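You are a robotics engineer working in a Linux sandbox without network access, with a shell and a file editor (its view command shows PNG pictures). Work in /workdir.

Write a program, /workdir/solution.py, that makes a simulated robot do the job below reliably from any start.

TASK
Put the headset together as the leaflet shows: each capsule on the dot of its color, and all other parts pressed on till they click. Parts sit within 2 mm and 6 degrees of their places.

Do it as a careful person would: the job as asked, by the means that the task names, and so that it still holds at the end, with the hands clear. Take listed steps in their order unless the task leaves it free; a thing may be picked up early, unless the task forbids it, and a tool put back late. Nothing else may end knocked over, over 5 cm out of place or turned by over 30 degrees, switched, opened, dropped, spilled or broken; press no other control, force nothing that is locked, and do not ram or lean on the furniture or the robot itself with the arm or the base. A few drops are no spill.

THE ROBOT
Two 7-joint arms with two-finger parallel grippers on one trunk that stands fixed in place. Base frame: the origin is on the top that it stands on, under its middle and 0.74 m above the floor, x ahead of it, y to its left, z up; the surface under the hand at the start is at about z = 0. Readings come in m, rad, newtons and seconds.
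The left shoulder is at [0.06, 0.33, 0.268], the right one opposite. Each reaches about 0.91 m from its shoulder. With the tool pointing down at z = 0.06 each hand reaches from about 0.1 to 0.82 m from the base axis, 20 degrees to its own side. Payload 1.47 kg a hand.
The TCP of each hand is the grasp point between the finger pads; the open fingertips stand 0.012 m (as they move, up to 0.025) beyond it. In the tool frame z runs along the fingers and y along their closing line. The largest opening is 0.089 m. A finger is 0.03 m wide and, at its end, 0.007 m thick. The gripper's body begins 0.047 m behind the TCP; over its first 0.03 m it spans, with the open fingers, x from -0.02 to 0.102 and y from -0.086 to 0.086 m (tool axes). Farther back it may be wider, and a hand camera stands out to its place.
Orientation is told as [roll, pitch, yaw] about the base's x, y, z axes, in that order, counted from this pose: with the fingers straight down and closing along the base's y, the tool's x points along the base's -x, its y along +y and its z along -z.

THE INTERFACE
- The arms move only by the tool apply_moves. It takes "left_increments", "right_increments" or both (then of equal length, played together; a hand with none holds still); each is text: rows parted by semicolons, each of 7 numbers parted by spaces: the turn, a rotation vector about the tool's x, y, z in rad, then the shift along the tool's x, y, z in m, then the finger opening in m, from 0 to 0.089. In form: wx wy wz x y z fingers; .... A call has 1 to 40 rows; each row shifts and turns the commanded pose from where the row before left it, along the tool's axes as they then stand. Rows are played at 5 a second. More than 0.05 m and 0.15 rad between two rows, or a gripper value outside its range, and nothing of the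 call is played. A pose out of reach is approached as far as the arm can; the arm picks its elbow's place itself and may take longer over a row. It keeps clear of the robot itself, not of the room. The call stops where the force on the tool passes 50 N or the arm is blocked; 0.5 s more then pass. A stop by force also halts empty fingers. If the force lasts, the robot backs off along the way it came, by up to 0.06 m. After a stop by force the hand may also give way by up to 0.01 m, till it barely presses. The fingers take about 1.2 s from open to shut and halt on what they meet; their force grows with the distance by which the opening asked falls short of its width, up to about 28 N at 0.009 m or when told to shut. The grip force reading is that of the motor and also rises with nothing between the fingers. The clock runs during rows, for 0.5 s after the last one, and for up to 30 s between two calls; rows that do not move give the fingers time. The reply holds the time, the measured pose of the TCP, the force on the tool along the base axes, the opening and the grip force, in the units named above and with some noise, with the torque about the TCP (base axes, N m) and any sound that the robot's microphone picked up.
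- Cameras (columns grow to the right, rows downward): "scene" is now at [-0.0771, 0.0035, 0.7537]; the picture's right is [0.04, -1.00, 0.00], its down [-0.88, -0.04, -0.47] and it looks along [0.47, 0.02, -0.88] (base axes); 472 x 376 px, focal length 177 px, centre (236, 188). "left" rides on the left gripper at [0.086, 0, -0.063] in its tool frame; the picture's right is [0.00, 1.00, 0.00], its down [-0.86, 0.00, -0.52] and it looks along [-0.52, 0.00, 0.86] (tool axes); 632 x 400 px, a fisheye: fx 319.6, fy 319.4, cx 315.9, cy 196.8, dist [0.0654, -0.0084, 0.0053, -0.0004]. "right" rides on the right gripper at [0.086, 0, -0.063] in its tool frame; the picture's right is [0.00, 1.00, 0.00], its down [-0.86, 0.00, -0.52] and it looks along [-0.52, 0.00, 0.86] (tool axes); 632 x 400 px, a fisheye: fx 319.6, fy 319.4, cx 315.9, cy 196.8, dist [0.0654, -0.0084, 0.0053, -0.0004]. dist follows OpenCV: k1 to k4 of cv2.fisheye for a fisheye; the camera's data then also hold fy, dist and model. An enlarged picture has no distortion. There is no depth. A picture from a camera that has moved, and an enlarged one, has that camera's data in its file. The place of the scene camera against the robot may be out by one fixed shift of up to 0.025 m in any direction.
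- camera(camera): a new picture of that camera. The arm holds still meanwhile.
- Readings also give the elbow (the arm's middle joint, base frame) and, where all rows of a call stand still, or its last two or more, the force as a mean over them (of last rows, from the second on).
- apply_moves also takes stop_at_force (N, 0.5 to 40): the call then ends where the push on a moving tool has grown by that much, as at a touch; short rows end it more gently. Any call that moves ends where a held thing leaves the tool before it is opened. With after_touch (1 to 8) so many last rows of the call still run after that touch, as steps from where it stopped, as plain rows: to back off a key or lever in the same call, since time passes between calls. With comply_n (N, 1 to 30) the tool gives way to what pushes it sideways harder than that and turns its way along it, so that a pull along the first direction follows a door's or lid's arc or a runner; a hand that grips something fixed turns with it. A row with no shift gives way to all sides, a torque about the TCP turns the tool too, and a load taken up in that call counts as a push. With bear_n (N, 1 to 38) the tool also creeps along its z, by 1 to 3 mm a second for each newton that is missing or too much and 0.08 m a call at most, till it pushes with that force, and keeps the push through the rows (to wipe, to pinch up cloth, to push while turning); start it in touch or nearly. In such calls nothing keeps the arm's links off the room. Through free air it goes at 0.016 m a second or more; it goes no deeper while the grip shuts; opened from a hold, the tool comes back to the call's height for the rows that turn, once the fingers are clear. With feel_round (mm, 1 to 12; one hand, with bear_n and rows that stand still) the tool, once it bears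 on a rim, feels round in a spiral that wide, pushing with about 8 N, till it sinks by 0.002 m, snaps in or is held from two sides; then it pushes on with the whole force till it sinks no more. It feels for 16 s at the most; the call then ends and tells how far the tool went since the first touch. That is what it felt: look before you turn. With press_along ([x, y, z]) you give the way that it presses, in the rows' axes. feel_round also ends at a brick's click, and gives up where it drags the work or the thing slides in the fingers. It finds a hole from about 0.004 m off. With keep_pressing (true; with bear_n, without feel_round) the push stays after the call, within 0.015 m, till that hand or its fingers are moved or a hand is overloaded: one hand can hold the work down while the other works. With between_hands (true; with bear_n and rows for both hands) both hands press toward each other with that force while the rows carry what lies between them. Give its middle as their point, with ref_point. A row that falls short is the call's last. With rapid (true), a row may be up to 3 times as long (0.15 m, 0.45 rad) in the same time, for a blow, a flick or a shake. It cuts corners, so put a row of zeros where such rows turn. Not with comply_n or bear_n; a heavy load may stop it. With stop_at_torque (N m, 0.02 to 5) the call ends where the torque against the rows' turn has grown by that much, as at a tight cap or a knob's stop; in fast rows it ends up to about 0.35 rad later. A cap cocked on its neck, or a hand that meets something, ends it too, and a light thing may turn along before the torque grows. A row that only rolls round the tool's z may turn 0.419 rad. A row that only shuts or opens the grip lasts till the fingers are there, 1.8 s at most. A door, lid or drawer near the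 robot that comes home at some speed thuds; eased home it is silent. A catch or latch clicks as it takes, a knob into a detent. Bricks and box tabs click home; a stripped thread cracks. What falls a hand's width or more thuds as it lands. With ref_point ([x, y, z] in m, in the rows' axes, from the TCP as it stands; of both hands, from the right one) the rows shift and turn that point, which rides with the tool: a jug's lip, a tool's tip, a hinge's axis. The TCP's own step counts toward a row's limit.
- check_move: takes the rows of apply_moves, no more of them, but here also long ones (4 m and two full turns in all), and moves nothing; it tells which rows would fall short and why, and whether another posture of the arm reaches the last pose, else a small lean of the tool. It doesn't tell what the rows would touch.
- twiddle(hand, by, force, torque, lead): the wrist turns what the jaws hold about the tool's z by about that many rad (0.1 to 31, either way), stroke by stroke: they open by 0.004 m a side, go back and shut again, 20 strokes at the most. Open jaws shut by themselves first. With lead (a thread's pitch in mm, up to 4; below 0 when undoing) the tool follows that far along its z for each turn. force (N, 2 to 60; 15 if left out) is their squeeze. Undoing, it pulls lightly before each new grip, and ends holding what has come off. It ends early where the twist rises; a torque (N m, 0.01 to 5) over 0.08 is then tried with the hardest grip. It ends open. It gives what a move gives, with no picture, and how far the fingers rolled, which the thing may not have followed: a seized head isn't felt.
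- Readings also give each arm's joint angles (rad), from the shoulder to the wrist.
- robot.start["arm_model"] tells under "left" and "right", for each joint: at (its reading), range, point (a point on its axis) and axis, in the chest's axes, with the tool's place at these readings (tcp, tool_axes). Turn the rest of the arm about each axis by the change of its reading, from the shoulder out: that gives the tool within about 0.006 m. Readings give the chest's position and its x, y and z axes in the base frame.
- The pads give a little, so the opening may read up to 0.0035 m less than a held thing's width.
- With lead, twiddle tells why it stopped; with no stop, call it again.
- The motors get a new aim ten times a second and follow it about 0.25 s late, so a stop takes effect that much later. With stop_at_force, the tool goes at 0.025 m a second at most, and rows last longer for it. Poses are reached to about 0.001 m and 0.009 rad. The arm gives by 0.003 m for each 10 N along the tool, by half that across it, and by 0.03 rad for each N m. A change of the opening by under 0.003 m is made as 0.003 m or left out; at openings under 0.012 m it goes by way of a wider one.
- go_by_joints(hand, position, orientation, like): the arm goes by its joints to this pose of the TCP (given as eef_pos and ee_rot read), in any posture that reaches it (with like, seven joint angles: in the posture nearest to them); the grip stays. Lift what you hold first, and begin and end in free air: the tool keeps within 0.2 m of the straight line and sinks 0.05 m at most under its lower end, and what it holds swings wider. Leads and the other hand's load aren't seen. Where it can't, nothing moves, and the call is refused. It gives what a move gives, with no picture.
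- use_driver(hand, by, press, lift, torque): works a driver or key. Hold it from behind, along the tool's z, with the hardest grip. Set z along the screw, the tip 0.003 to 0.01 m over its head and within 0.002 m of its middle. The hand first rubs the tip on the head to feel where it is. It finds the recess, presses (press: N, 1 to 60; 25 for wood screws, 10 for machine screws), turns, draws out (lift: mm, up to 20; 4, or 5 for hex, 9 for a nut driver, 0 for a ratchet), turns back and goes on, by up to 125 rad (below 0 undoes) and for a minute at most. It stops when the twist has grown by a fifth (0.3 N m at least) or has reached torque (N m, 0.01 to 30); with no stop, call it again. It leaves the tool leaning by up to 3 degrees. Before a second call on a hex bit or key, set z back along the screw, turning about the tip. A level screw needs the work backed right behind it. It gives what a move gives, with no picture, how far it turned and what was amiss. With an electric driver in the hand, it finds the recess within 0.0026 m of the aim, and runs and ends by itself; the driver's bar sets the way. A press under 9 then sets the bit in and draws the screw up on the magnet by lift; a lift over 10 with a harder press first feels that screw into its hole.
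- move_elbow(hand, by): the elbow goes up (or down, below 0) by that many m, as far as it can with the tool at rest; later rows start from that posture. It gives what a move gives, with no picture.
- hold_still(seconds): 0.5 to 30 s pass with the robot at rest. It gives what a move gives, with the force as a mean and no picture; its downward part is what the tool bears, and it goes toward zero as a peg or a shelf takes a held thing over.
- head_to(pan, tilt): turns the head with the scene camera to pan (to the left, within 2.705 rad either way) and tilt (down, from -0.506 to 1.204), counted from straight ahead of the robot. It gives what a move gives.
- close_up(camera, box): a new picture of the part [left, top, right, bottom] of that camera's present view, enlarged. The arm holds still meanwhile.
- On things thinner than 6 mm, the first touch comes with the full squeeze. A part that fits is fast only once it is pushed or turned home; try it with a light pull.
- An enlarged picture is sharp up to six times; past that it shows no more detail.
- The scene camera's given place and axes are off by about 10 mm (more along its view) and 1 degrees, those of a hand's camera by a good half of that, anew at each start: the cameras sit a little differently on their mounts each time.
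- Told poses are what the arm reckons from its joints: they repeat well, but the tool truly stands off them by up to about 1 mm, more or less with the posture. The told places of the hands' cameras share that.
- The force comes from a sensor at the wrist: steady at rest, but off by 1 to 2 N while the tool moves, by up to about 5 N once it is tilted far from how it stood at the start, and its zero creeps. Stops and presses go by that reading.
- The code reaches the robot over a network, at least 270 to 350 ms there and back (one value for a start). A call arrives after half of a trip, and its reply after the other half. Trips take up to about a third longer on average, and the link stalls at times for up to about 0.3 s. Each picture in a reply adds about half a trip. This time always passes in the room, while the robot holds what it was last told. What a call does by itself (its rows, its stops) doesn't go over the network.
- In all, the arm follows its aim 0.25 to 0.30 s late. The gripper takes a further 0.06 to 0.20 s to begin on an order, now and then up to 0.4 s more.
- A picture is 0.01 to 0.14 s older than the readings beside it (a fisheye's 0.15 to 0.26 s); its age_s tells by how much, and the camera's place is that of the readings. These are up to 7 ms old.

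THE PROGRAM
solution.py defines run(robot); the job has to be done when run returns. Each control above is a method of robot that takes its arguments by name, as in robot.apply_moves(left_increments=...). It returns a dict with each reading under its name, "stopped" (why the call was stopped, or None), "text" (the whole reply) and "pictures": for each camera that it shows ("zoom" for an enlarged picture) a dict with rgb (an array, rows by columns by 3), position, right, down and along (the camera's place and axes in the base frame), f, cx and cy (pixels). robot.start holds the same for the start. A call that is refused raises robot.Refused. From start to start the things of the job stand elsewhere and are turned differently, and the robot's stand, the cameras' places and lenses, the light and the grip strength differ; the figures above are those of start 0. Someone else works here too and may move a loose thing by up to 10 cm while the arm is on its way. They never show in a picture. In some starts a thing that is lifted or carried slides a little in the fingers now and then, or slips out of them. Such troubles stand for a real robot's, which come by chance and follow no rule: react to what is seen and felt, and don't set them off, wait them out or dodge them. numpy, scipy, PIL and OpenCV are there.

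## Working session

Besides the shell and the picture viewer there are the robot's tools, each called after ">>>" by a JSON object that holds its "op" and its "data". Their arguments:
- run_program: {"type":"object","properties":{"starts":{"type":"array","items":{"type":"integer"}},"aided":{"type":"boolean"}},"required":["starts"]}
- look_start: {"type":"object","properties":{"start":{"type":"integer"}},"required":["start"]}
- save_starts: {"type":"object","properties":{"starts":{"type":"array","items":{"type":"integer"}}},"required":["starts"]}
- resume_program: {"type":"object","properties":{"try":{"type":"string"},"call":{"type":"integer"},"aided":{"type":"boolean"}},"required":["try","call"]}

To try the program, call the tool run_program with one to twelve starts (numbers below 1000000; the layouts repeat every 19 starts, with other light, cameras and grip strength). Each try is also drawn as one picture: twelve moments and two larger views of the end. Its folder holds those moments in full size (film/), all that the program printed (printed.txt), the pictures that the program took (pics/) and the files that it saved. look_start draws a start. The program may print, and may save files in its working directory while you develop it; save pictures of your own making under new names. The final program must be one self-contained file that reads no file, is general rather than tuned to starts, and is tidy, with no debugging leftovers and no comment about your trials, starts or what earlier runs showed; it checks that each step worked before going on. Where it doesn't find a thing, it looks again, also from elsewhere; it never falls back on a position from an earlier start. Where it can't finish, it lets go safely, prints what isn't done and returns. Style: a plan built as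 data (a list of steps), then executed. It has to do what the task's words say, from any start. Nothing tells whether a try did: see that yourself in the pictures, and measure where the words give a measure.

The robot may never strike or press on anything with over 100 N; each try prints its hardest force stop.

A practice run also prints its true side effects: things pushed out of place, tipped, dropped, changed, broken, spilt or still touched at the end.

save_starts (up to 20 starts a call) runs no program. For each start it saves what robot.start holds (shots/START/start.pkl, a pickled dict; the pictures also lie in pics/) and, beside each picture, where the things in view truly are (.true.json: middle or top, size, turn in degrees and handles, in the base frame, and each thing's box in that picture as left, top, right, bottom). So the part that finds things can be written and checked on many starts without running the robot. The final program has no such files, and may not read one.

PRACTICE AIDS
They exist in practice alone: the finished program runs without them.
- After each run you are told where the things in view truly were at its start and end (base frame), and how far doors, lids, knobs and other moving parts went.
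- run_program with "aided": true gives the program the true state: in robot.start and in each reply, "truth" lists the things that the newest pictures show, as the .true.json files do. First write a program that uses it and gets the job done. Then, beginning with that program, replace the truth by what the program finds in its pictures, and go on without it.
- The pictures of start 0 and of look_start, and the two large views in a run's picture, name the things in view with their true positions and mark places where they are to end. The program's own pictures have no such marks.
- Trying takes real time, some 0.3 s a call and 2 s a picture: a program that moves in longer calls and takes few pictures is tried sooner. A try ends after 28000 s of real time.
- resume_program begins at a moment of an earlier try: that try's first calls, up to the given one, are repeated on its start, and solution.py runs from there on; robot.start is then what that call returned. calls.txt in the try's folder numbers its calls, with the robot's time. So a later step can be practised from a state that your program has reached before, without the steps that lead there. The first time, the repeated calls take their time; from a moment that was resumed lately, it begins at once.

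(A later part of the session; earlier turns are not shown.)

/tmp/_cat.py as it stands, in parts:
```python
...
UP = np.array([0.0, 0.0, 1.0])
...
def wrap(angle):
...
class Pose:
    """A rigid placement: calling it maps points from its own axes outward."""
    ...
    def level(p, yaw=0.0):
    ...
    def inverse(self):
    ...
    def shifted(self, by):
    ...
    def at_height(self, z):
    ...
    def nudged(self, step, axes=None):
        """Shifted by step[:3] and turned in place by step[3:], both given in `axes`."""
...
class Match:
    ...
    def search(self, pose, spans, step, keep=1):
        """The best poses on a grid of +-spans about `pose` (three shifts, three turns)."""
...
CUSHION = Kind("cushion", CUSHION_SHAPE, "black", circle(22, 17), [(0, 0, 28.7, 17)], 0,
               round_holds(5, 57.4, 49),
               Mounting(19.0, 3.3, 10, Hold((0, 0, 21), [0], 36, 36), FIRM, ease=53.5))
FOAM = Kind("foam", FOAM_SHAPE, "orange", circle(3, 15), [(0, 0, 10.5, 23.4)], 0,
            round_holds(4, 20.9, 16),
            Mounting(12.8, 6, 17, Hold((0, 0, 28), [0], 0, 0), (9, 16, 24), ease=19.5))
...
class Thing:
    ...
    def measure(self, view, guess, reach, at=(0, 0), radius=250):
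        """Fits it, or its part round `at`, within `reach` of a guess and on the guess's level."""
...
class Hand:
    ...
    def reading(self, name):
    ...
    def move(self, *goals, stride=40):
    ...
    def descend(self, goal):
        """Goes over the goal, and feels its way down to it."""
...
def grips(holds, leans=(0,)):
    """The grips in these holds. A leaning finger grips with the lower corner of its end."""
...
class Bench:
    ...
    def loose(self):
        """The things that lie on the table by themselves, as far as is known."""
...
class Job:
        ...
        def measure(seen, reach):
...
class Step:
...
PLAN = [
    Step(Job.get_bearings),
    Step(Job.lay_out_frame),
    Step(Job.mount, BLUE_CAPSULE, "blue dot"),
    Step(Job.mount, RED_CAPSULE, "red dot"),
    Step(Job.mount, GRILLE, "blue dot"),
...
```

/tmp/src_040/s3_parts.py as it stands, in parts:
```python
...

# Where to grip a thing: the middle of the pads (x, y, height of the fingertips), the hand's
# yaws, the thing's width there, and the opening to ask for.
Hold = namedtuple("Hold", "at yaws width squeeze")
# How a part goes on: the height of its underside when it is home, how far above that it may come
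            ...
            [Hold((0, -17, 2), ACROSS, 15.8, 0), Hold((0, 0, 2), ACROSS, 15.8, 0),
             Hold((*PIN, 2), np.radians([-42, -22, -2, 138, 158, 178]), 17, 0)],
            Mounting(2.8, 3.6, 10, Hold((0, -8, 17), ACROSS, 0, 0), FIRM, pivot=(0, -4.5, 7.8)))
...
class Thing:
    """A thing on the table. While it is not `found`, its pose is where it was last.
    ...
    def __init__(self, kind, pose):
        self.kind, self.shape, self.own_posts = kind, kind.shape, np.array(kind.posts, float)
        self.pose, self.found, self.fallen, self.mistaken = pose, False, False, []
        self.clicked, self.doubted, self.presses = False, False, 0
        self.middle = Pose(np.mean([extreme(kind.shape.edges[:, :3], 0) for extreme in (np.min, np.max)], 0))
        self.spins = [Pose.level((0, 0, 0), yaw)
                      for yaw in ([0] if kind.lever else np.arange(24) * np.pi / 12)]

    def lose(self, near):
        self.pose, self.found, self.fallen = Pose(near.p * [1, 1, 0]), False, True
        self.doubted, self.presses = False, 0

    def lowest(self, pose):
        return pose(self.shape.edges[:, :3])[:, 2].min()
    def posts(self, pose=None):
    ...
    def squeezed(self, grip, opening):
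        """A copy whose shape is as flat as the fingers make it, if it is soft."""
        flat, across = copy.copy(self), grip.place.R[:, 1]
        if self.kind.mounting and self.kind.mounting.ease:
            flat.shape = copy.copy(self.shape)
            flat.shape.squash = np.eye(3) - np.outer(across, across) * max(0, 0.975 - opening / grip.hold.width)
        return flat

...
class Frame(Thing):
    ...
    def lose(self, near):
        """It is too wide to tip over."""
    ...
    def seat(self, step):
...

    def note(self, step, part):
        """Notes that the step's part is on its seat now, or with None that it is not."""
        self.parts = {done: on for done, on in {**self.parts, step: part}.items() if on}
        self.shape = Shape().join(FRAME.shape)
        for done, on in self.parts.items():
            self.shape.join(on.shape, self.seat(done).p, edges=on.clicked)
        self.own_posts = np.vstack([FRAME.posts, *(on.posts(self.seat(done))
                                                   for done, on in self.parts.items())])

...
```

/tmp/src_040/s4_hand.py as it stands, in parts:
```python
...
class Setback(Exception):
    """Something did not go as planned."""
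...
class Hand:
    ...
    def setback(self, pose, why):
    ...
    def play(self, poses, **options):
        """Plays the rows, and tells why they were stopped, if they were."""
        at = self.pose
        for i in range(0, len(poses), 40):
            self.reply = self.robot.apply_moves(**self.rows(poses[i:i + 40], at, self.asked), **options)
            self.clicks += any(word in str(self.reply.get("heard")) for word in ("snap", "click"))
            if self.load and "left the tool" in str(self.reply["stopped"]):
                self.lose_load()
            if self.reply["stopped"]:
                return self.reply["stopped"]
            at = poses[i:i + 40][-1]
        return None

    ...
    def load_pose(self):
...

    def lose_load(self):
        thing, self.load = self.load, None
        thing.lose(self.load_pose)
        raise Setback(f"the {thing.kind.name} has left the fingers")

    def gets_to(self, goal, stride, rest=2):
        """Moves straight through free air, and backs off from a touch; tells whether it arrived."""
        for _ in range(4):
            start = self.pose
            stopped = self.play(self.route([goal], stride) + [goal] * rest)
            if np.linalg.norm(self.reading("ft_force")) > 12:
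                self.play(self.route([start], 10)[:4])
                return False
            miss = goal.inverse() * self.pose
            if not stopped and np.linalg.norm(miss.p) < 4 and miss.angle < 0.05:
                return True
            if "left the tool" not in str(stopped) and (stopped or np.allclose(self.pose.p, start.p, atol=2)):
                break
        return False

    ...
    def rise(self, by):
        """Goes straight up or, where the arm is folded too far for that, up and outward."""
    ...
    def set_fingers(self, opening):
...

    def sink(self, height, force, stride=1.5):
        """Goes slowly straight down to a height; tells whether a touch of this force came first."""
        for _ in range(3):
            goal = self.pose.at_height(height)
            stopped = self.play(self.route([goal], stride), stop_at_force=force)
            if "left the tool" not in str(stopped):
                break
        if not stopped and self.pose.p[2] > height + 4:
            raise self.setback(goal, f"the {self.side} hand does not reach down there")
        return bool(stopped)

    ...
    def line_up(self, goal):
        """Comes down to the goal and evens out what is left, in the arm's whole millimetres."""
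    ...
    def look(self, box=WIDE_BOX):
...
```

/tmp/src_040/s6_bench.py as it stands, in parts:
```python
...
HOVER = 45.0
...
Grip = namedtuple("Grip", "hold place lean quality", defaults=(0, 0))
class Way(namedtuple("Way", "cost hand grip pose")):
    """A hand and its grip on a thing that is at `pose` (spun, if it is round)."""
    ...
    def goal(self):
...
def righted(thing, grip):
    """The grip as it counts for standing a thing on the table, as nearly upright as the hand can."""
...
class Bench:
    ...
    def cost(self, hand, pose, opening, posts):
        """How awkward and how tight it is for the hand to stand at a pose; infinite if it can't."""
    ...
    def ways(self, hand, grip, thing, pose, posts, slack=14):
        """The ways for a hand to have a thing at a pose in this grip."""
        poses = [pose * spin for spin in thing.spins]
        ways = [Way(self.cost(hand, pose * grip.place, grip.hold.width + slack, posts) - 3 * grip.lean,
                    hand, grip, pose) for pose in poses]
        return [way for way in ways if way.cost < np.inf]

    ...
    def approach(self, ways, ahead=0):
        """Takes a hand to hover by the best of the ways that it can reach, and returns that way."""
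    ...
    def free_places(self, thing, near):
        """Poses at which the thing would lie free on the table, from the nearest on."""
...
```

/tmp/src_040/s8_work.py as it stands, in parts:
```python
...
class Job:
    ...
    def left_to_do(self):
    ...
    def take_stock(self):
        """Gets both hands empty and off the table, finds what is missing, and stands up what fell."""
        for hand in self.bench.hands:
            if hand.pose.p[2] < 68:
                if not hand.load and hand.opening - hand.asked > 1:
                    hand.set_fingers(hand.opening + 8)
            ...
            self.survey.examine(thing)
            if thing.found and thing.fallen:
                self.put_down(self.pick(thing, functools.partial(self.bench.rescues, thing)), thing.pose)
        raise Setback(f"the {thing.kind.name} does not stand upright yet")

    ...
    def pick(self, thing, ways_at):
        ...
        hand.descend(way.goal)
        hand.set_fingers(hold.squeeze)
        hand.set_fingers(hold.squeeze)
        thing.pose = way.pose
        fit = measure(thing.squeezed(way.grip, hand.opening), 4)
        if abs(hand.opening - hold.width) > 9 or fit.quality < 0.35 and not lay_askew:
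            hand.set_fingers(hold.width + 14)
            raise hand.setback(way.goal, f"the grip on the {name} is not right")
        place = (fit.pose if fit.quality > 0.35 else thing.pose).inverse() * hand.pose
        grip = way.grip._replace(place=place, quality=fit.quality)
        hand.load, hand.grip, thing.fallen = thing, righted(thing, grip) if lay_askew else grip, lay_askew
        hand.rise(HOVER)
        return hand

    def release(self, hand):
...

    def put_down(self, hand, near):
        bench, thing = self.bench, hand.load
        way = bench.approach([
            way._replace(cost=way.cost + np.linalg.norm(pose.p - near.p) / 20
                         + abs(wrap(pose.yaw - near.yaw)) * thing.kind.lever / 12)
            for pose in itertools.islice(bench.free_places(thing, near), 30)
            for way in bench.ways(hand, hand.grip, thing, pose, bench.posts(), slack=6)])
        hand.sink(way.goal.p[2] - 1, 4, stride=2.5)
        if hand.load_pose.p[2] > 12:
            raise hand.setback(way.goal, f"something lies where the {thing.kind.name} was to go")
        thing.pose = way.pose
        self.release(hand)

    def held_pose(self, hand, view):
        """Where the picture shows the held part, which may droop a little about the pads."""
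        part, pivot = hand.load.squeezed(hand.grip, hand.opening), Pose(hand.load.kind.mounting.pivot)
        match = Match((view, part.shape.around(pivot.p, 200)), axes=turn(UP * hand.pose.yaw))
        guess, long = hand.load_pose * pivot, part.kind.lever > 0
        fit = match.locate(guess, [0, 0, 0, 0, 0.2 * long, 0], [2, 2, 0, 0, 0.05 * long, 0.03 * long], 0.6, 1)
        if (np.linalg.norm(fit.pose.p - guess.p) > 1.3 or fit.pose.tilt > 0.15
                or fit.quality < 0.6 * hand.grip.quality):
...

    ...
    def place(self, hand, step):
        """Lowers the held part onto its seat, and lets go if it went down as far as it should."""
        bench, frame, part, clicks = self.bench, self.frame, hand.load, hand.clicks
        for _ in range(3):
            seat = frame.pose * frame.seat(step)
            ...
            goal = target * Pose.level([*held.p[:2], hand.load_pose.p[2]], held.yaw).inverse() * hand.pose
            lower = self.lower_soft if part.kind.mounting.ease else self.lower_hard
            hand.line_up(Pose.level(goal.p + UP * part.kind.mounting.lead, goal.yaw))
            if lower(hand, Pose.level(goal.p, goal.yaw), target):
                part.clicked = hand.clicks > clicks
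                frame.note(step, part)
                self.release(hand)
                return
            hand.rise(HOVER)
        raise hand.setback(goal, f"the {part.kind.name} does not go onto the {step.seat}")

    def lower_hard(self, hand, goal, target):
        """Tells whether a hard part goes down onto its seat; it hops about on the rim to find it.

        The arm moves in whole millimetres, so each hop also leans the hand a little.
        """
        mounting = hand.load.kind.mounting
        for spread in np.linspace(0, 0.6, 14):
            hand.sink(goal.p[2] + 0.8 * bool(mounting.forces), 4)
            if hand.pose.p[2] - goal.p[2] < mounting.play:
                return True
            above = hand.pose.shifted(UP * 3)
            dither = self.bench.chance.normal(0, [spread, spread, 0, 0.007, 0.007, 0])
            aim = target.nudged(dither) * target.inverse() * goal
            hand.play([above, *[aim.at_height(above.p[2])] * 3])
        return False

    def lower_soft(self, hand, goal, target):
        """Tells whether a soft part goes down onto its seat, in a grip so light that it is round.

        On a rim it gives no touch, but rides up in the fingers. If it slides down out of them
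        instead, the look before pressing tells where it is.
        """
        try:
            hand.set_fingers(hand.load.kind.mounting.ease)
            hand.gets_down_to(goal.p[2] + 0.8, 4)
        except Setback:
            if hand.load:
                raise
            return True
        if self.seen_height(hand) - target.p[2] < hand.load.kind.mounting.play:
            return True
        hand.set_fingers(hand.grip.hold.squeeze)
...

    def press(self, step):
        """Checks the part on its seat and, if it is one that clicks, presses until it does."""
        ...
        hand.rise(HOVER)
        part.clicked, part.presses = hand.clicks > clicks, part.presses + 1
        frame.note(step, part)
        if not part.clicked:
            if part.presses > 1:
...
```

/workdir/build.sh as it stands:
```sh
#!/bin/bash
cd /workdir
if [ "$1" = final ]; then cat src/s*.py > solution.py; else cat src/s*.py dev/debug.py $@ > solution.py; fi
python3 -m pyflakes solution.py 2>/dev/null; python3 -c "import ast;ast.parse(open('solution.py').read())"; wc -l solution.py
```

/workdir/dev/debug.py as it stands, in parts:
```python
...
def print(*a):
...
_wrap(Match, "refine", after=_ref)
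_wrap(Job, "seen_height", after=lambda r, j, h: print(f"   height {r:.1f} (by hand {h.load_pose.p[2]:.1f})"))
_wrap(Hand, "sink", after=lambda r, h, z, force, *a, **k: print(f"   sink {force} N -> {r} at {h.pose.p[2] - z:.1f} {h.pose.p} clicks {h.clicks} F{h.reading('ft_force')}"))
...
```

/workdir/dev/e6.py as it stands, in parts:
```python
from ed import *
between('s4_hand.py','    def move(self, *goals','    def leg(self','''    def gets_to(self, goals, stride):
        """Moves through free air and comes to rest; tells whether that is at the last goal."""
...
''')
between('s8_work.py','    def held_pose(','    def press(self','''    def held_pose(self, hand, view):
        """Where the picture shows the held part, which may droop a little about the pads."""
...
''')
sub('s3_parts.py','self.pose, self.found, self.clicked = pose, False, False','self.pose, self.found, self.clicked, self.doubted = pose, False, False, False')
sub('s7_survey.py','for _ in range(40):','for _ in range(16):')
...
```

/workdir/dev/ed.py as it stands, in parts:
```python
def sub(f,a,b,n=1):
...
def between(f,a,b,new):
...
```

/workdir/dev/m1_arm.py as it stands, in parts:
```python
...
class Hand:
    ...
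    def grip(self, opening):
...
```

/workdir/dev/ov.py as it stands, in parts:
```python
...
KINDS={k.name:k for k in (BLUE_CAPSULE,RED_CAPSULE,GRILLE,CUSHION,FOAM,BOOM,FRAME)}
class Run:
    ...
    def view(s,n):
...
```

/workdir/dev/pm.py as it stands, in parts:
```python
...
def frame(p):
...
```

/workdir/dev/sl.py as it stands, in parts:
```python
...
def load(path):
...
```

```bash
cd /workdir; F='s/: the force on the tool changed by as much as was asked//'; awk '/has left the fingers/{f=1} /pick foam|shift foam/{f=0} f' runs/040_start75/log.txt | grep -v -E "guess|missing|kept|cannot follow|no path" | cut -c1-140 | sed "$F" | head -30; grep -c "cannot follow" runs/040_start*/log.txt | tr '\n' ' '; echo; grep -E "cannot follow" runs/040_start75/log.txt | tail -1 | cut -c1-330; python3 dev/ov.py 040_start75 3 0.7 40 41 42r
```

```text
[583s c307] setback at boom onto the peg: the boom has left the fingers
[652s c418]    picture 42 left [267.  157.7 300.5] y2.44 t0.21 open 88.7
[652s c418]     found boom q0.62/304 [107.6 165.6   0. ] y-1.46
[652s c418]  examine boom [107.6 165.6   0. ] y-1.46
[742s c515]   approach right cost 0.5 [106.7 126.7  57.1] y2.88 t0.26 twist -1.7 reach 453
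[743s c517]    picture 43 right [106.  126.2 102.7] y2.89 t0.27 open 88.7
[752s c520]   approach right cost 2.5 [ 93.9 123.8  60.5] y-0.52 t0.35 twist 1.1 reach 423
[753s c522]    picture 44 right [ 93.4 124.4 105.3] y-0.53 t0.35 open 88.7
[753s c522]     examined boom q0.65/884 [105.3 166.1   0. ] y-1.47
[753s c522]  shift boom from [105.3 166.1   0. ] y-1.47
[753s c522]  pick boom [105.3 166.1   0. ] y-1.47
[800s c530]   approach left cost 2.9 [110.9 166.7  30.2] y-3.04 t0.52 twist 1.4 reach 237
[802s c532]    picture 45 left [109.9 165.7  76. ] y-3.04 t0.52 open 29.5
[802s c532]     fit boom r12/250 q0.69/410 [106.  165.7   0. ] y-1.46 moved 0.8
[808s c534]    sink 5 N -> False at -0.5 [112.  166.   29.7] clicks 1 F[-0.1  0.7 -0.1]
[810s c535]    fingers 0 -> 16.0 28.2 N
[811s c536]    fingers 0 -> 16.0 28.1 N
[811s c537]    picture 46 left [111.9 166.   29.7] y-3.03 t0.52 open 16.0
[811s c537]     fit boom r4/250 q0.56/239 [106.6 165.1   0. ] y-1.47 moved 0.9
[814s c538]  put down boom near [185.3  86.1   0. ] y-3.04
[820s c541]   approach left cost 2.8 [186.2  80.8  29.7] y1.68 t0.52 twist -0.4 reach 409
[825s c542]     ! 19 (left hand) | heard None
[825s c542]    sink 4 N -> True at 1.2 [186.   81.4  29.9] clicks 1 F[0.2 1.  0.7]
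[828s c544]  pick boom [185.3  86.1   0. ] y-3.04
[843s c551]   approach right cost 0.2 [183.5 103.   27.4] y-1.47 twist 0.4 reach 450
[845s c553]    picture 47 right [184.2 103.6  71.6] y-1.47 open 29.5
[845s c553]     fit boom r12/250 q0.65/448 [184.8  86.9   0. ] y-3.04 moved 0.9
[851s c555]    sink 5 N -> False at -0.2 [183.4 104.4  27.2] clicks 3 F[ 0.1  0.1 -0.3]
[853s c556]    fingers 0 -> 16.0 28.2 N
[854s c557]    fingers 0 -> 16.0 28.1 N
runs/040_start39/log.txt:0 runs/040_start42/log.txt:0 runs/040_start44/log.txt:0 runs/040_start45/log.txt:4 runs/040_start46/log.txt:4 runs/040_start49/log.txt:0 runs/040_start51/log.txt:0 runs/040_start58/log.txt:0 runs/040_start60/log.txt:0 runs/040_start67/log.txt:4 runs/040_start69/log.txt:20 runs/040_start75/log.txt:213 
[2918s c1459]    cannot follow right [390.6 122.5  56.9] y-1.31 t0.26 7 right hand would fall short: row 9, 10, 11, 12, 13 (row 9: joint 5, 6 at its end (1 is at the shoulder); short by 0.026 m and 0.052 rad; another posture of the arm reaches the last pose)
```

View /tmp/a.png

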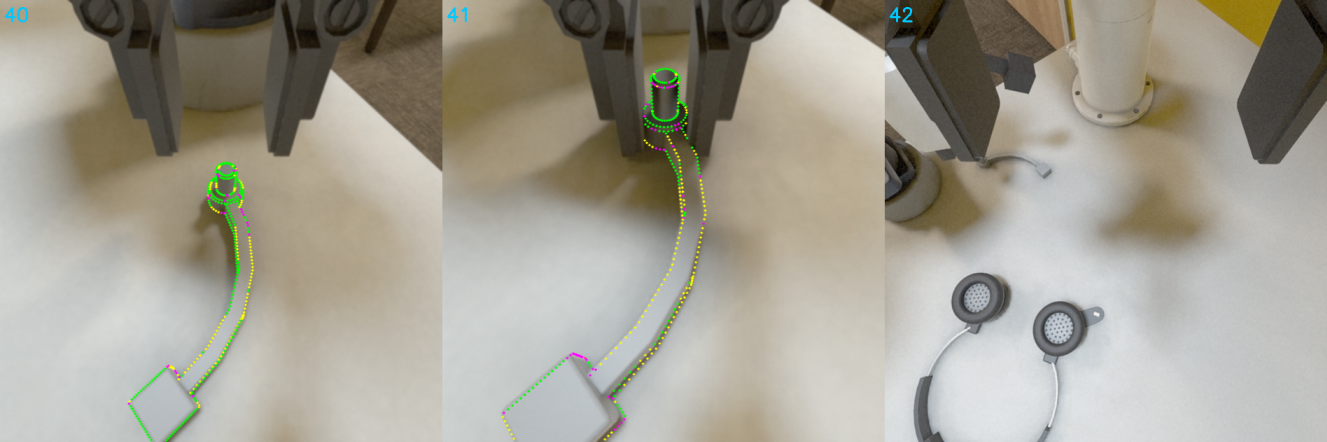

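```bash
cd /workdir; F='s/: the force on the tool changed by as much as was asked//'; awk '/pick blue|shift blue/{f=1} /done: blue/{f=0} f' runs/040_start69/log.txt | grep -v -E "guess|missing|kept|cannot follow|no path|sink 5 N -> False" | cut -c1-135 | sed "$F" | head -75
```

```text
[80s c26]  pick blue capsule [226.3 145.   -0. ] y-0.00
[100s c32]   approach left cost 0.1 [226.3 145.   35.1] y2.88 twist 0.6 reach 249
[102s c34]    picture 6 left [225.1 143.9  80.2] y2.88 open 42.0
[102s c34]     fit blue capsule r12/250 q0.77/306 [225.6 145.2  -0. ] y-0.00 moved 0.7
[110s c39]    picture 7 left [226.1 145.5  34.8] y2.88 open 16.0
[110s c39]     fit blue capsule r4/250 q0.11/141 [229.5 145.5  -0. ] y2.88 moved 3.9
[112s c40] setback at blue capsule onto the blue dot: the grip on the blue capsule is not right
[115s c41]  pick blue capsule [225.6 145.2  -0. ] y2.88
[120s c44]   approach left cost 1.7 [225.6 145.2  35.1] y1.57 twist -0.7 reach 248
[121s c46]    picture 8 left [225.  144.9  80.1] y1.57 open 42.0
[121s c46]     fit blue capsule r12/250 q0.14/306 [217.1 160.   -0. ] y2.88 moved 17.1
[121s c46] setback at blue capsule onto the blue dot: the blue capsule is not where it was
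[127s c51]    picture 9 left [195.6  96.7 299.9] y1.29 t0.21 open 88.8
[127s c51]     found blue capsule q0.82/308 [184.5 215.5   0. ] y-3.08
[127s c51]  examine blue capsule [184.5 215.5   0. ] y-3.08
[150s c54]   approach left cost -0.4 [217.6 224.4  53.7] y-2.88 t0.26 twist 0.9 reach 241
[151s c56]    picture 10 left [218.6 224.9  99. ] y-2.88 t0.25 open 88.8
[172s c69]   approach right cost 0.5 [201.6 185.8  53.7] y2.09 t0.26 twist -2.4 reach 489
[174s c71]    picture 11 right [201.  186.3  97.7] y2.10 t0.27 open 88.4
[174s c71]     examined blue capsule q0.70/256 [185.6 216.   17.1] y-2.36 t3.14
[174s c71]  pick blue capsule [185.6 216.   17.1] y-2.36 t3.14
[188s c74]   approach right cost 16.0 [185.  216.9  28.9] y2.18 t0.52 twist -2.3 reach 481
[190s c76]    picture 12 right [184.4 216.2  73.7] y2.17 t0.52 open 42.0
[190s c76]     free fit blue capsule r4 q0.70/140 [183.7 217.8  15.3] y2.72 t3.05 low -2.7 moved 2.5
[198s c79]    fingers 16 -> 27.6 27.5 N
[199s c80]    fingers 16 -> 27.6 27.9 N
[199s c81]    picture 13 right [188.  212.3  29.6] y2.18 t0.52 open 27.6
[199s c81]     free fit blue capsule r4 q0.45/132 [180.7 220.2  12.9] y2.83 t2.93 low -6.4 moved 3.6
[202s c82]  put down blue capsule near [183.7 217.8  15.3] y2.72 t3.05
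[214s c87]   approach right cost 0.8 [183.6 201.6  27.5] y-1.49 t1.00 twist 0.3 reach 337
[218s c88]    sink 4 N -> False at 1.4 [183.5 202.6  27.9] clicks 0 F[-0.8 -0.3 -0.2]
[222s c90]  examine blue capsule [183.7 217.8   0. ] y-1.47
[231s c95]   approach right cost 0.4 [216.9 226.7  53.7] y-2.88 t0.26 twist -1.0 reach 617
[232s c97]    picture 14 right [217.3 227.2  99.4] y-2.88 t0.26 open 88.8
[238s c100]   approach right cost 1.0 [200.9 188.   53.7] y2.09 t0.26 twist -2.4 reach 490
[240s c102]    picture 15 right [200.6 189.   98.5] y2.10 t0.26 open 88.8
[240s c102]     examined blue capsule q0.70/255 [187.5 193.5  17.1] y1.57 t3.14
[240s c102]  pick blue capsule [187.5 193.5  17.1] y1.57 t3.14
[264s c105]   approach right cost 15.8 [186.8 194.2  28.9] y2.36 t0.52 twist -2.1 reach 484
[265s c107]    picture 16 right [186.7 193.4  73.1] y2.36 t0.52 open 42.0
[265s c107]     free fit blue capsule r4 q0.63/137 [186.8 193.9  16.2] y0.91 t3.09 low -1.4 moved 0.9
[273s c109]    sink 5 N -> True at 0.7 [186.  194.4  28.8] clicks 0 F[-0.5 -0.2  0.5]
[274s c110]    fingers 16 -> 27.6 27.8 N
[275s c111]    fingers 16 -> 27.6 27.9 N
[275s c112]    picture 17 right [186.4 194.5  29.6] y2.37 t0.52 open 27.6
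[275s c112]     free fit blue capsule r4 q0.64/119 [187.8 193.1  17.3] y0.83 t3.12 low 0.0 moved 1.5
[278s c113]  put down blue capsule near [186.8 193.9  16.2] y0.91 t3.09
[288s c117]   approach right cost 0.8 [185.1 181.6  27.5] y-1.72 t1.00 twist 0.1 reach 301
[293s c118]    sink 4 N -> False at 0.8 [186.  182.5  27.3] clicks 0 F[-0.9 -0.8  0.5]
[296s c120]  examine blue capsule [186.8 193.9   0. ] y-3.02
[305s c125]   approach right cost -0.4 [221.2 193.9  53.7] y3.14 t0.26 twist -1.3 reach 572
[307s c127]    picture 18 right [221.7 194.7  98.7] y-3.14 t0.26 open 88.8
[313s c130]   approach right cost 0.5 [195.7 160.7  53.7] y1.83 t0.26 twist -2.6 reach 451
[314s c132]    picture 19 right [195.3 160.4  98.2] y1.83 t0.26 open 88.8
[314s c132]     examined blue capsule q0.75/398 [188.4 196.9  14. ] y1.40 t1.57
[314s c132]  pick blue capsule [188.4 196.9  14. ] y1.40 t1.57
[335s c136]   approach right cost 10.6 [188.9 199.5  30.1] y-1.74 t0.35 twist 0.1 reach 453
[337s c138]    picture 20 right [188.3 198.9  74.8] y-1.74 t0.35 open 42.0
[337s c138]     free fit blue capsule r4 q0.71/276 [187.3 195.7  10.8] y1.39 t1.56 low -3.2 moved 3.5
[344s c141]    fingers 16 -> 27.2 27.7 N
[345s c142]    fingers 16 -> 27.2 27.8 N
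[345s c143]    picture 21 right [187.1 198.7  29.2] y-1.75 t0.35 open 27.2
[345s c143]     free fit blue capsule r4 q0.74/224 [186.6 195.8  11. ] y1.39 t1.55 low -3.0 moved 0.8
[348s c144]  put down blue capsule near [187.3 195.7  10.8] y1.39 t1.56
[353s c147]   approach right cost 0.6 [185.7 187.1  27.5] y-1.75 t1.00 twist 0.1 reach 306
[358s c148]    sink 4 N -> False at 0.6 [187.  187.7  27.1] clicks 0 F[-0.7 -0.4  0. ]
[361s c150]  examine blue capsule [187.3 195.7   0. ] y1.39
[372s c155]   approach right cost -0.1 [220.5 204.6  53.7] y-2.88 t0.26 twist -1.0 reach 598
[374s c157]    picture 22 right [220.6 204.4  99.8] y-2.88 t0.26 open 88.8
[380s c160]   approach right cost 0.9 [196.2 162.5  53.7] y1.83 t0.26 twist -2.6 reach 453
[381s c162]    picture 23 right [196.5 163.3  98.4] y1.83 t0.26 open 88.8
[381s c162]     examined blue capsule q0.66/589 [187.8 188.    0. ] y-0.00
[381s c162]  shift blue capsule from [187.8 188.    0. ] y-0.00
[381s c162]  pick blue capsule [187.8 188.    0. ] y-0.00
[402s c165]   approach right cost 1.3 [186.6 188.3  29.4] y2.88 t0.26 twist -1.6 reach 536
```

```bash
cd /workdir; grep -l "has not clicked" runs/0[34]*/log.txt; grep -h -c "heard pop" runs/0[34]*/log.txt | tr '\n' ' '; cat dev/ed.py; cat > /tmp/e1.py <<'EOF'
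from ed import *
sub('s3_parts.py','''# Where to grip a thing: the middle of the pads (x, y, height of the fingertips), the hand's
# yaws, the thing's width there, and the opening to ask for.
Hold = namedtuple("Hold", "at yaws width squeeze")''','''# Where to grip a thing: the middle of the pads (x, y, height of the fingertips), the hand's
# yaws, the thing's width there, the opening to ask for, and how unsafe the hold is.
Hold = namedtuple("Hold", "at yaws width squeeze risk", defaults=(0,))''')
sub('s3_parts.py','''138, 158, 178]), 17, 0)],''','''138, 158, 178]), 17, 0, risk=4)],''')
sub('s6_bench.py','''        ways = [Way(self.cost(hand, pose * grip.place, grip.hold.width + slack, posts) - 3 * grip.lean,
                    hand, grip, pose) for pose in poses]''','''        ways = [Way(self.cost(hand, pose * grip.place, grip.hold.width + slack, posts)
                    + grip.hold.risk - 3 * grip.lean, hand, grip, pose) for pose in poses]''')
sub('s3_parts.py','''        self.doubted, self.presses = False, 0

    def lowest''','''        self.doubted = False

    def lowest''')
sub('s3_parts.py','''        self.clicked, self.doubted, self.presses = False, False, 0
''','''        self.clicked, self.doubted, self.presses = False, False, 0
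        self.soft = bool(kind.mounting and kind.mounting.ease)
''')
sub('s3_parts.py','''        if self.kind.mounting and self.kind.mounting.ease:
''','''        if self.soft:
''')
sub('s3_parts.py','''    def note(self, step, part):''','''    def has_on_seat(self, step, part):
        """Whether a part lies at its seat for the step, pressed home or not."""
        miss = (self.pose * self.seat(step)).inverse() * part.pose
        return (part.kind is step.kind and step not in self.parts and math.hypot(*miss.p[:2]) < 4
                and abs(miss.p[2]) < part.kind.mounting.play
                and (miss.angle if part.kind.lever else miss.tilt) < 0.15)

    def note(self, step, part):''')
sub('s4_hand.py','''            self.clicks += any(word in str(self.reply.get("heard")) for word in ("snap", "click"))
''','''            if any(word in str(self.reply.get("heard")) for word in ("snap", "click")):
                self.clicks += 1
                if self.load:
                    self.load.clicked = True
''')
sub('s4_hand.py','''    def sink(self, height''','''    def grasp(self, hold, gently):
        for extra in (9, 6, 3, 0, 0) if gently else (0, 0):
            self.set_fingers(hold.squeeze + extra)

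    def sink(self, height''')
sub('s8_work.py','''        hand.set_fingers(hold.squeeze)
        hand.set_fingers(hold.squeeze)
''','''        hand.grasp(hold, gently=thing.soft)
''')
sub('s8_work.py','''        if abs(hand.opening - hold.width) > 9 or fit.quality < 0.35 and not lay_askew:''',
'''        if not -11 < hand.opening - hold.width < 9 or fit.quality < 0.3 and not lay_askew:''')
sub('s8_work.py','''        place = (fit.pose if fit.quality > 0.35 else thing.pose).inverse() * hand.pose''','''        place = (fit.pose if fit.quality >= 0.3 else thing.pose).inverse() * hand.pose''')
sub('s8_work.py','''        hand.load, hand.grip, thing.fallen = thing, righted(thing, grip) if lay_askew else grip, lay_askew
''','''        hand.load, hand.grip = thing, righted(thing, grip) if lay_askew else grip
        thing.fallen, thing.clicked, thing.presses = lay_askew, False, 0
''')
sub('s8_work.py','''            if thing.found and thing.fallen:
                self.put_down''','''            step = self.left_to_do()[0]
            if thing.found and self.frame.has_on_seat(step, thing):
                self.frame.note(step, thing)
            elif thing.found and thing.fallen:
                self.put_down''')
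between('s8_work.py','    def put_down(self','    def held_pose','''    def put_down(self, hand, near):
        """Sets the held thing on the table; if it comes to rest too soon, once more elsewhere."""
        bench, thing = self.bench, hand.load
        ways = [way._replace(cost=way.cost + np.linalg.norm(pose.p - near.p) / 20
                             + abs(wrap(pose.yaw - near.yaw)) * thing.kind.lever / 12)
                for pose in itertools.islice(bench.free_places(thing, near), 30)
                for way in bench.ways(hand, hand.grip, thing, pose, bench.posts(), slack=6)]
        for _ in range(2):
            way = bench.approach(ways)
            hand.sink(way.goal.p[2] - 1, 4, stride=2.5)
            if hand.load_pose.p[2] < 12:
                thing.pose = way.pose
                self.release(hand)
                return
            hand.shunned.append(way.goal)
        thing.lose(way.pose)
        self.release(hand)
        raise Setback(f"the {thing.kind.name} did not come down to the table")

''')
sub('s8_work.py','''        bench, frame, part, clicks = self.bench, self.frame, hand.load, hand.clicks
        for _ in range(3):''','''        bench, frame, part = self.bench, self.frame, hand.load
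        for _ in range(3):''')
between('s8_work.py','            lower = self.lower_soft if','    def press(self, step)','''            hand.line_up(Pose.level(goal.p + UP * part.kind.mounting.lead, goal.yaw))
            if self.lower(hand, Pose.level(goal.p, goal.yaw), target):
                frame.note(step, part)
                self.release(hand)
                return
            hand.rise(HOVER)
        raise hand.setback(goal, f"the {part.kind.name} does not go onto the {step.seat}")

    def lower(self, hand, goal, target):
        """Tells whether the part goes down onto its seat.

        If it slides out of the fingers on the way, the look before pressing tells where it is.
        """
        try:
            return (self.lower_soft if hand.load.soft else self.lower_hard)(hand, goal, target)
        except Setback:
            if hand.load:
                raise
            return True

    def lower_hard(self, hand, goal, target):
        """A hard part hops about on the rim of its seat until it drops in.

        The arm moves in whole millimetres, so each hop also leans the hand a little.
        """
        mounting = hand.load.kind.mounting
        for spread in np.linspace(0, 0.6, 14):
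            hand.sink(goal.p[2] + 0.8 * bool(mounting.forces), 4)
            if hand.load.clicked or hand.pose.p[2] - goal.p[2] < mounting.play:
                return True
            above = hand.pose.shifted(UP * 3)
            dither = self.bench.chance.normal(0, [spread, spread, 0, 0.007, 0.007, 0])
            aim = target.nudged(dither) * target.inverse() * goal
            hand.play([above, *[aim.at_height(above.p[2])] * 3])
        return False

    def lower_soft(self, hand, goal, target):
        """A soft part goes on in a grip so light that it is round.

        It may slide up or down in the fingers then, so only a picture tells how far it went.
        """
        part = hand.load
        hand.set_fingers(part.kind.mounting.ease)
        for _ in range(2):
            if not hand.sink(goal.p[2] + 0.8, 4) or part.clicked:
                break
        if part.clicked or self.seen_height(hand, target) < part.kind.mounting.play:
            return True
        hand.set_fingers(hand.grip.hold.squeeze)
        return False

    def seen_height(self, hand, target):
        """How far above its place the picture shows the held part."""
        match = hand.load.squeezed(hand.grip, hand.opening).match(hand.look())
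        guess = hand.load_pose.at_height(target.p[2] + 8)
        return match.search(guess, [1, 1, 12, 0, 0, 0], 0.5)[0].p[2] - target.p[2]

''')
sub('s8_work.py','''        part.clicked, part.presses = hand.clicks > clicks, part.presses + 1
        frame.note(step, part)
''','''        # A third press comes only after a close look has shown it in place: it went home unheard.
        part.presses += 1
        part.clicked = hand.clicks > clicks or part.presses > 2
        frame.note(step, part)
''')
EOF
cd dev; PYTHONPATH=. python3 /tmp/e1.py; sed -i 's/_wrap(Job, "seen_height", after=lambda r, j, h: print(f"   height {r:.1f} (by hand {h.load_pose.p\[2\]:.1f})"))/_wrap(Job, "seen_height", after=lambda r, j, h, t: print(f"   height {r:.1f} (by hand {h.load_pose.p[2] - t.p[2]:.1f})"))/' debug.py; grep -c "j, h, t" debug.py; cd ..; ./build.sh
cat > dev/hgt.py <<'EOF'
"""offline seen_height on all logged cases of a batch"""
from ov import *
import re,types
for d in sorted(glob.glob(f'/workdir/runs/{sys.argv[1]}_*')):
    r=Run(d.split('/')[-1]); L=open(d+'/log.txt').read().split('\n'); out=[]
    for i,l in enumerate(L):
        if ' place ' in l: name=l.split('place ')[1].split(' onto')[0]
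        if 'height ' in l and 'by hand' in l:
            n=int(re.search(r'picture (\d+)',L[i-1])[1]); old,byhand=map(float,re.findall(r'[-\d.]+',l.split('height')[1]))
            if str(n) not in r.V: continue
            v=r.view(n); k=KINDS[name]; op=r.V[str(n)]['opening']
            j=max(m for m in range(n) if str(m) in r.V and any(f[0]=='load' for f in r.V[str(m)]['fits']))
            vj=r.view(j); lp=[p for a,p,q in vj.fits if a=='load'][-1]
            place=lp.inverse()*vj.hand; t=Thing(k,lp); g=Grip(k.holds[0],place)
            pose=(v.hand*place.inverse()).at_height(k.mounting.home+8)
            z=t.squeezed(g,op).match(v).search(pose,[1,1,12,0,0,0],.5)[0].p[2]
            out.append(f'{name[0]}{n}:{old:.1f}->{z:.1f}')
    print(d[-7:],*out)
EOF
cd dev; python3 hgt.py 040
```

```text
0 0 0 0 0 0 0 0 0 0 0 0 0 0 0 0 0 0 0 0 0 0 0 0 0 0 0 0 0 0 0 0 0 0 0 0 0 0 0 0 0 0 0 0 0 0 0 1 0 0 0 0 0 0 0 0 3 def sub(f,a,b,n=1):
    f=f if '/' in f else '/workdir/src/'+f
    s=open(f).read(); assert a in s,(f,a); open(f,'w').write(s.replace(a,b) if n==0 else s.replace(a,b,n))
def between(f,a,b,new):
    f=f if '/' in f else '/workdir/src/'+f
    s=open(f).read(); i=s.index(a); j=s.index(b,i) if b else len(s); open(f,'w').write(s[:i]+new+s[j:])
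1
1960 solution.py
start39 c41:37.6->19.5 c48:37.1->20.0 c55:22.4->21.0 c62:36.8->20.0 c69:22.9->20.0 c76:22.0->21.5 c81:19.5->19.5 f92:13.5->13.3
start42 c32:19.4->19.5 c39:18.7->19.0 f50:17.3->10.3
start44 c25:20.6->20.5 c30:19.6->19.5 f41:35.7->9.3
start45 c32:19.2->19.5 c37:22.2->21.0 f46:14.4->13.8
start46 c36:19.6->19.0 c43:19.0->19.5 f52:13.1->12.8
start49 c31:20.4->20.5 f42:11.1->9.3
start51 c27:20.3->20.0 f38:13.2->12.3
start58 c26:21.8->20.0 c31:20.4->20.0 f42:14.6->14.3
start60 c27:30.4->19.5 c41:20.0->19.5 c46:20.1->20.5 f55:13.9->13.3
start67 c35:20.6->21.0 c40:19.8->20.5 f53:13.8->13.8
start69 c54:20.6->20.5 c59:20.5->20.0 f79:22.8->10.8
start75 c33:19.2->19.0 c38:19.9->19.5 f54:24.4->9.8
```

```bash
cd /workdir; cat > dev/x25.py <<'EOF'

def _grips(job, _):
    bench = job.bench
    for kind, rounds in ((CUSHION, 12), (FOAM, 5)):
        things = [t for t in bench.loose() if t.kind is kind]
        ways = [w for t in things for h in bench.hands for g in grips(kind.holds[:1]) for w in bench.ways(h, g, t, t.pose, bench.posts(t))]
        if not ways: continue
        way = bench.approach(ways); hand, hold = way.hand, way.grip.hold
        thing = min(things, key=lambda t: np.linalg.norm(t.pose.p - way.pose.p))
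        hand.set_fingers(hold.width + 14)
        fit = thing.measure(hand.look(), thing.pose, 12)
        if fit.quality < .45: print("moved"); continue
        goal = way.goal.shifted(fit.pose.p - thing.pose.p)
        hand.descend(goal)
        res = {0: [], 1: []}
        for i in range(2 * rounds):
            gently, stops, z = i % 2, "", hand.pose.p[2]
            worst = 0
            for extra in (9, 6, 3, 0, 0) if gently else (0, 0):
                hand.asked = hold.squeeze + extra
                for _ in range(3):
                    s = hand.play([hand.pose]); worst = max(worst, np.linalg.norm(hand.reading("ft_force")))
                    if not s: break
                    stops += "L" if "left the" in s else "F"
            res[gently].append(f"{hand.opening:.1f}/{hand.reading('gripper_force'):.0f}/{worst:.0f}{stops}")
            hand.set_fingers(hold.width + 14); hand.move(goal)
        for g in res: print(kind.name, "gentle" if g else "direct", *res[g])
        hand.rise(60)
PLAN[1:] = [Step(_grips), *PLAN[2:]]
_left = Job.left_to_do
Job.left_to_do = lambda job: [s for s in PLAN[:2] if s not in job.done]
EOF
./build.sh dev/x25.py
```

```text
1991 solution.py
```

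>>> {"op": "run_program", "data": {"starts": [58,60,39,46]}}

```text
start 58: the program ran to its end; ended at 264 s after 162 calls; force stops 0; side effects: none; picture: runs/041_start58/film.png
truly, at the start (base frame, m): headset frame middle [0.277, 0.321, 0.009], turned -36.0 degrees; blue speaker capsule middle [0.139, 0.021, 0.009], turned -130.0 degrees; red speaker capsule middle [0.542, 0.321, 0.009], turned 3.0 degrees; speaker grille middle [0.486, 0.367, 0.008], turned 60.0 degrees; ear cushion middle [0.345, 0.619, 0.008], turned 86.0 degrees; speaker grille middle [0.403, 0.089, 0.008], turned 59.0 degrees; ear cushion middle [0.267, -0.056, 0.008], turned -79.0 degrees; microphone boom middle [0.584, 0.413, 0.012], turned -40.0 degrees; foam windscreen middle [0.038, 0.229, 0.012], turned -171.0 degrees; headset leaflet middle [0.512, -0.054, 0.133], turned -138.0 degrees
truly, at the end (base frame, m): headset frame middle [0.277, 0.321, 0.009], turned -36.0 degrees; blue speaker capsule middle [0.139, 0.021, 0.009], turned -130.0 degrees; red speaker capsule middle [0.542, 0.321, 0.009], turned 3.0 degrees; speaker grille middle [0.486, 0.367, 0.008], turned 60.0 degrees; ear cushion middle [0.345, 0.619, 0.008], turned 86.0 degrees; speaker grille middle [0.403, 0.089, 0.008], turned 59.0 degrees; ear cushion middle [0.266, -0.056, 0.008], turned -90.0 degrees; microphone boom middle [0.584, 0.413, 0.012], turned -40.0 degrees; foam windscreen middle [0.038, 0.229, 0.012], turned -171.0 degrees; headset leaflet middle [0.512, -0.054, 0.133], turned -138.0 degrees
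[c161] cushion direct 50.7/6/1 51.3/5/1 51.3/6/5 51.3/5/2 50.7/5/1 50.7/5/2 51.3/6/5 50.3/5/2 50.3/4/2 50.7/4/1 50.7/4/2 50.3/4/1
[c161] cushion gentle 51.3/7/8 51.3/5/1 51.7/5/2 51.3/7/5 51.3/5/2 51.3/6/4 50.7/5/1 50.7/4/2 51.7/6/6 50.3/4/1 51.3/6/6 51.3/4/5
[c162] end: 264 s, 6 pictures, real 350 s, cpu 27

start 60: the program ran to its end; ended at 408 s after 245 calls; force stops 0; side effects: none; picture: runs/041_start60/film.png
truly, at the start (base frame, m): headset frame middle [0.394, -0.029, 0.009], turned 177.0 degrees; blue speaker capsule middle [0.243, -0.061, 0.009], turned -1.0 degrees; red speaker capsule middle [0.219, 0.272, 0.009], turned 56.0 degrees; speaker grille middle [0.418, 0.154, 0.008], turned 132.0 degrees; ear cushion middle [0.126, -0.008, 0.008], turned 176.0 degrees; speaker grille middle [0.258, -0.118, 0.008], turned -92.0 degrees; ear cushion middle [0.389, -0.417, 0.008], turned 177.0 degrees; microphone boom middle [0.351, 0.258, 0.012], turned -7.0 degrees; foam windscreen middle [0.306, -0.26, 0.012], turned -50.0 degrees; headset leaflet middle [0.651, 0.045, 0.133], turned -94.0 degrees
truly, at the end (base frame, m): headset frame middle [0.394, -0.029, 0.009], turned 177.0 degrees; blue speaker capsule middle [0.243, -0.061, 0.009], turned -1.0 degrees; red speaker capsule middle [0.219, 0.272, 0.009], turned 56.0 degrees; speaker grille middle [0.418, 0.154, 0.008], turned 132.0 degrees; ear cushion middle [0.126, -0.008, 0.008], turned 176.0 degrees; speaker grille middle [0.258, -0.118, 0.008], turned -92.0 degrees; ear cushion middle [0.388, -0.416, 0.008], turned -180.0 degrees; microphone boom middle [0.351, 0.258, 0.012], turned -7.0 degrees; foam windscreen middle [0.306, -0.261, 0.012], turned -42.0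 degrees; headset leaflet middle [0.651, 0.045, 0.133], turned -94.0 degrees
[c176] cushion direct 50.0/6/1 50.0/5/0 50.4/4/1 50.4/3/2 50.4/4/0 50.4/5/2LL 50.4/5/1 50.4/4/1 48.9/6/1 50.4/4/1 50.4/6/4 50.4/4/1
[c176] cushion gentle 50.4/4/3LL 50.0/4/4LL 50.4/5/1 50.0/5/3 50.4/5/1L 44.8/15/0 50.0/5/1 50.4/4/3 49.6/5/1 48.9/8/1L 50.0/4/2LL 47.6/0/1L
[c244] foam direct 16.4/3/1L 16.8/3/1 17.2/2/1L 17.2/2/0 17.2/2/1
[c244] foam gentle 17.2/2/1L 16.4/2/1LLL 16.4/3/1 16.4/2/1 16.4/3/1
[c245] end: 408 s, 8 pictures, real 515 s, cpu 41

start 39: the program ran to its end; ended at 347 s after 202 calls; force stops 0; side effects: none; picture: runs/041_start39/film.png
truly, at the start (base frame, m): headset frame middle [0.277, 0.321, 0.009], turned -36.0 degrees; blue speaker capsule middle [0.139, 0.021, 0.009], turned -130.0 degrees; red speaker capsule middle [0.542, 0.321, 0.009], turned 3.0 degrees; speaker grille middle [0.486, 0.367, 0.008], turned 60.0 degrees; ear cushion middle [0.345, 0.619, 0.008], turned 86.0 degrees; speaker grille middle [0.403, 0.089, 0.008], turned 59.0 degrees; ear cushion middle [0.267, -0.056, 0.008], turned -79.0 degrees; microphone boom middle [0.584, 0.413, 0.012], turned -40.0 degrees; headset leaflet middle [0.513, -0.059, 0.133], turned -138.0 degrees
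truly, at the end (base frame, m): headset frame middle [0.277, 0.321, 0.009], turned -36.0 degrees; blue speaker capsule middle [0.139, 0.021, 0.009], turned -130.0 degrees; red speaker capsule middle [0.542, 0.321, 0.009], turned 3.0 degrees; speaker grille middle [0.486, 0.367, 0.008], turned 60.0 degrees; ear cushion middle [0.345, 0.619, 0.008], turned 86.0 degrees; speaker grille middle [0.403, 0.089, 0.008], turned 59.0 degrees; ear cushion middle [0.267, -0.05, 0.008], turned -74.0 degrees; microphone boom middle [0.584, 0.413, 0.012], turned -40.0 degrees; headset leaflet middle [0.513, -0.059, 0.133], turned -138.0 degrees
[c201] cushion direct 52.7/9/5LLL 50.4/4/2LL 50.4/4/0LL 49.7/5/1L 50.4/4/1 50.4/4/1L 50.4/4/1 50.4/4/1 50.4/5/2 50.4/4/0LL 50.4/4/1LLL 50.4/4/1
[c201] cushion gentle 50.4/4/2 50.4/4/1L 50.0/5/1 49.7/5/2L 50.4/5/2LL 50.0/4/5 50.4/7/1LLLLLL 49.7/5/2LL 50.4/5/2 50.4/4/1LL 50.0/5/1LL 51.1/1/1L
[c202] end: 347 s, 9 pictures, real 463 s, cpu 43

start 46: the program ran to its end; ended at 418 s after 247 calls; force stops 0; side effects: none; picture: runs/041_start46/film.png
truly, at the start (base frame, m): headset frame middle [0.265, 0.044, 0.009], turned -75.0 degrees; blue speaker capsule middle [0.195, -0.246, 0.009], turned 93.0 degrees; red speaker capsule middle [0.312, 0.307, 0.009], turned 100.0 degrees; speaker grille middle [0.236, 0.211, 0.008], turned 5.0 degrees; ear cushion middle [0.028, 0.213, 0.008], turned 150.0 degrees; speaker grille middle [0.177, -0.11, 0.008], turned 155.0 degrees; ear cushion middle [0.313, -0.249, 0.008], turned -12.0 degrees; microphone boom middle [0.357, 0.403, 0.012], turned 35.0 degrees; foam windscreen middle [0.363, -0.328, 0.012], turned -39.0 degrees; headset leaflet middle [0.541, 0.016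, 0.133], turned -94.0 degrees
truly, at the end (base frame, m): headset frame middle [0.265, 0.044, 0.009], turned -75.0 degrees; blue speaker capsule middle [0.195, -0.246, 0.009], turned 93.0 degrees; red speaker capsule middle [0.312, 0.307, 0.009], turned 100.0 degrees; speaker grille middle [0.236, 0.211, 0.008], turned 5.0 degrees; ear cushion middle [0.028, 0.213, 0.008], turned 150.0 degrees; speaker grille middle [0.177, -0.11, 0.008], turned 155.0 degrees; ear cushion middle [0.318, -0.248, 0.008], turned 0.0 degrees; microphone boom middle [0.357, 0.403, 0.012], turned 35.0 degrees; foam windscreen middle [0.363, -0.328, 0.012], turned -33.0 degrees; headset leaflet middle [0.541, 0.016, 0.133], turned -94.0 degrees
[c180] cushion direct 50.8/6/4 49.9/3/4 48.1/0/1 50.8/5/3 50.8/5/1 49.9/5/6 50.4/3/1 50.4/4/1LL 50.4/6/7 49.7/4/7 50.4/5/1L 50.4/4/2
[c180] cushion gentle 50.8/6/6 50.4/5/21 50.4/7/5LL 50.8/5/3 50.8/5/4 49.9/5/2LL 50.4/4/2LL 49.9/2/4LLL 50.4/4/2L 50.4/5/3L 49.9/5/2 49.9/6/7
[c246] foam direct 16.8/2/1 16.8/2/1 16.8/2/1L 16.8/2/1 16.1/3/1
[c246] foam gentle 15.6/4/1 16.3/3/2L 16.1/3/1 16.3/3/7L 16.1/3/1
[c247] end: 418 s, 8 pictures, real 540 s, cpu 37
```

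```bash
cd /workdir; cat > /tmp/e2.py <<'EOF'
from ed import *
between('s4_hand.py','    def grasp(self','    def sink(self','')
sub('s8_work.py','''        hand.grasp(hold, gently=thing.soft)
''','''        hand.set_fingers(hold.squeeze)
        hand.set_fingers(hold.squeeze)
''')
sub('s4_hand.py','''                self.lose_load()
''','''                self.check_load()
''')
between('s4_hand.py','    def lose_load(self','    def gets_to(self','''    def check_load(self):
        """A soft thing that merely gives in the fingers is also told as having left them."""
        thing, least = self.load, max(0.3, 0.65 * self.grip.quality)
        if not thing.soft or thing.squeezed(self.grip, self.opening).measure(
                self.look(), self.load_pose, 2).quality < least:
            self.load = None
            thing.lose(self.load_pose)
            raise Setback(f"the {thing.kind.name} has left the fingers")

''')
EOF
cd dev; PYTHONPATH=. python3 /tmp/e2.py; cd ..; ./build.sh; cd dev; timeout 500 python3 fake.py 18 9 2>&1 | tail -3; awk '/pick cushion/{f=1} /pick boom/{f=0} f' ../runs/040_start75/log.txt | grep -E "load q|fit cushion r4/250" | head -3; grep -h -B3 "boom has slid" ../runs/040_start69/log.txt | cut -c1-140;  grep -h -B3 "grille has slid" ../runs/040_start39/log.txt | cut -c1-140; grep -h -B3 "frame is not where" ../runs/040_start69/log.txt | cut -c1-140
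```

```text
1961 solution.py
    if part.clicked or self.seen_height(hand, target) < part.kind.mounting.play:
                       ~~~~~~~~~~~~~~~~^^^^^^^^^^^^^^
TypeError: go.<locals>.<lambda>() takes 2 positional arguments but 3 were given
[381s c198]     fit cushion r4/250 q0.50/159 [525.2 127.6  -0. ] y-2.36 moved 0.5
[391s c204]     load q0.46/160 shift [-1.3  0.6 -0. ] tilt 0.01
[454s c234]     fit cushion r4/250 q0.43/159 [377.   69.3   0. ] y1.91 moved 0.9
[907s c457]   approach left cost 2.3 [344.1 444.   29.9] y1.24 twist -2.3 reach 306
[907s c458]    picture 63 left [355.4 473.3  76.6] y1.25 open 17.2
[907s c458]     load q0.17/398 shift [0.1 0.2 0. ] tilt 0.10
[907s c458] setback at boom onto the peg: the boom has slid in the fingers
[333s c166]   approach left cost 0.1 [385.1 181.8  38.9] y2.07 twist -0.6 reach 357
[333s c167]    picture 24 left [371.3 208.1  83.7] y2.07 open 45.2
[333s c167]     load q0.20/140 shift [0.4 0.1 0. ] tilt 0.00
[333s c167] setback at grille onto the red dot: the grille has slid in the fingers
[987s c491]    picture 68 left [334.8 417.6  74.6] y-1.91 open 16.0
[987s c491]     load q0.63/197 shift [-0. -0. -0.] tilt 0.00
[987s c491]     fit frame r12/250 q0.30/175 [437.3 476.3   0. ] y-0.31 moved 15.1
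[987s c491] setback at boom onto the peg: the frame is not where it was
```

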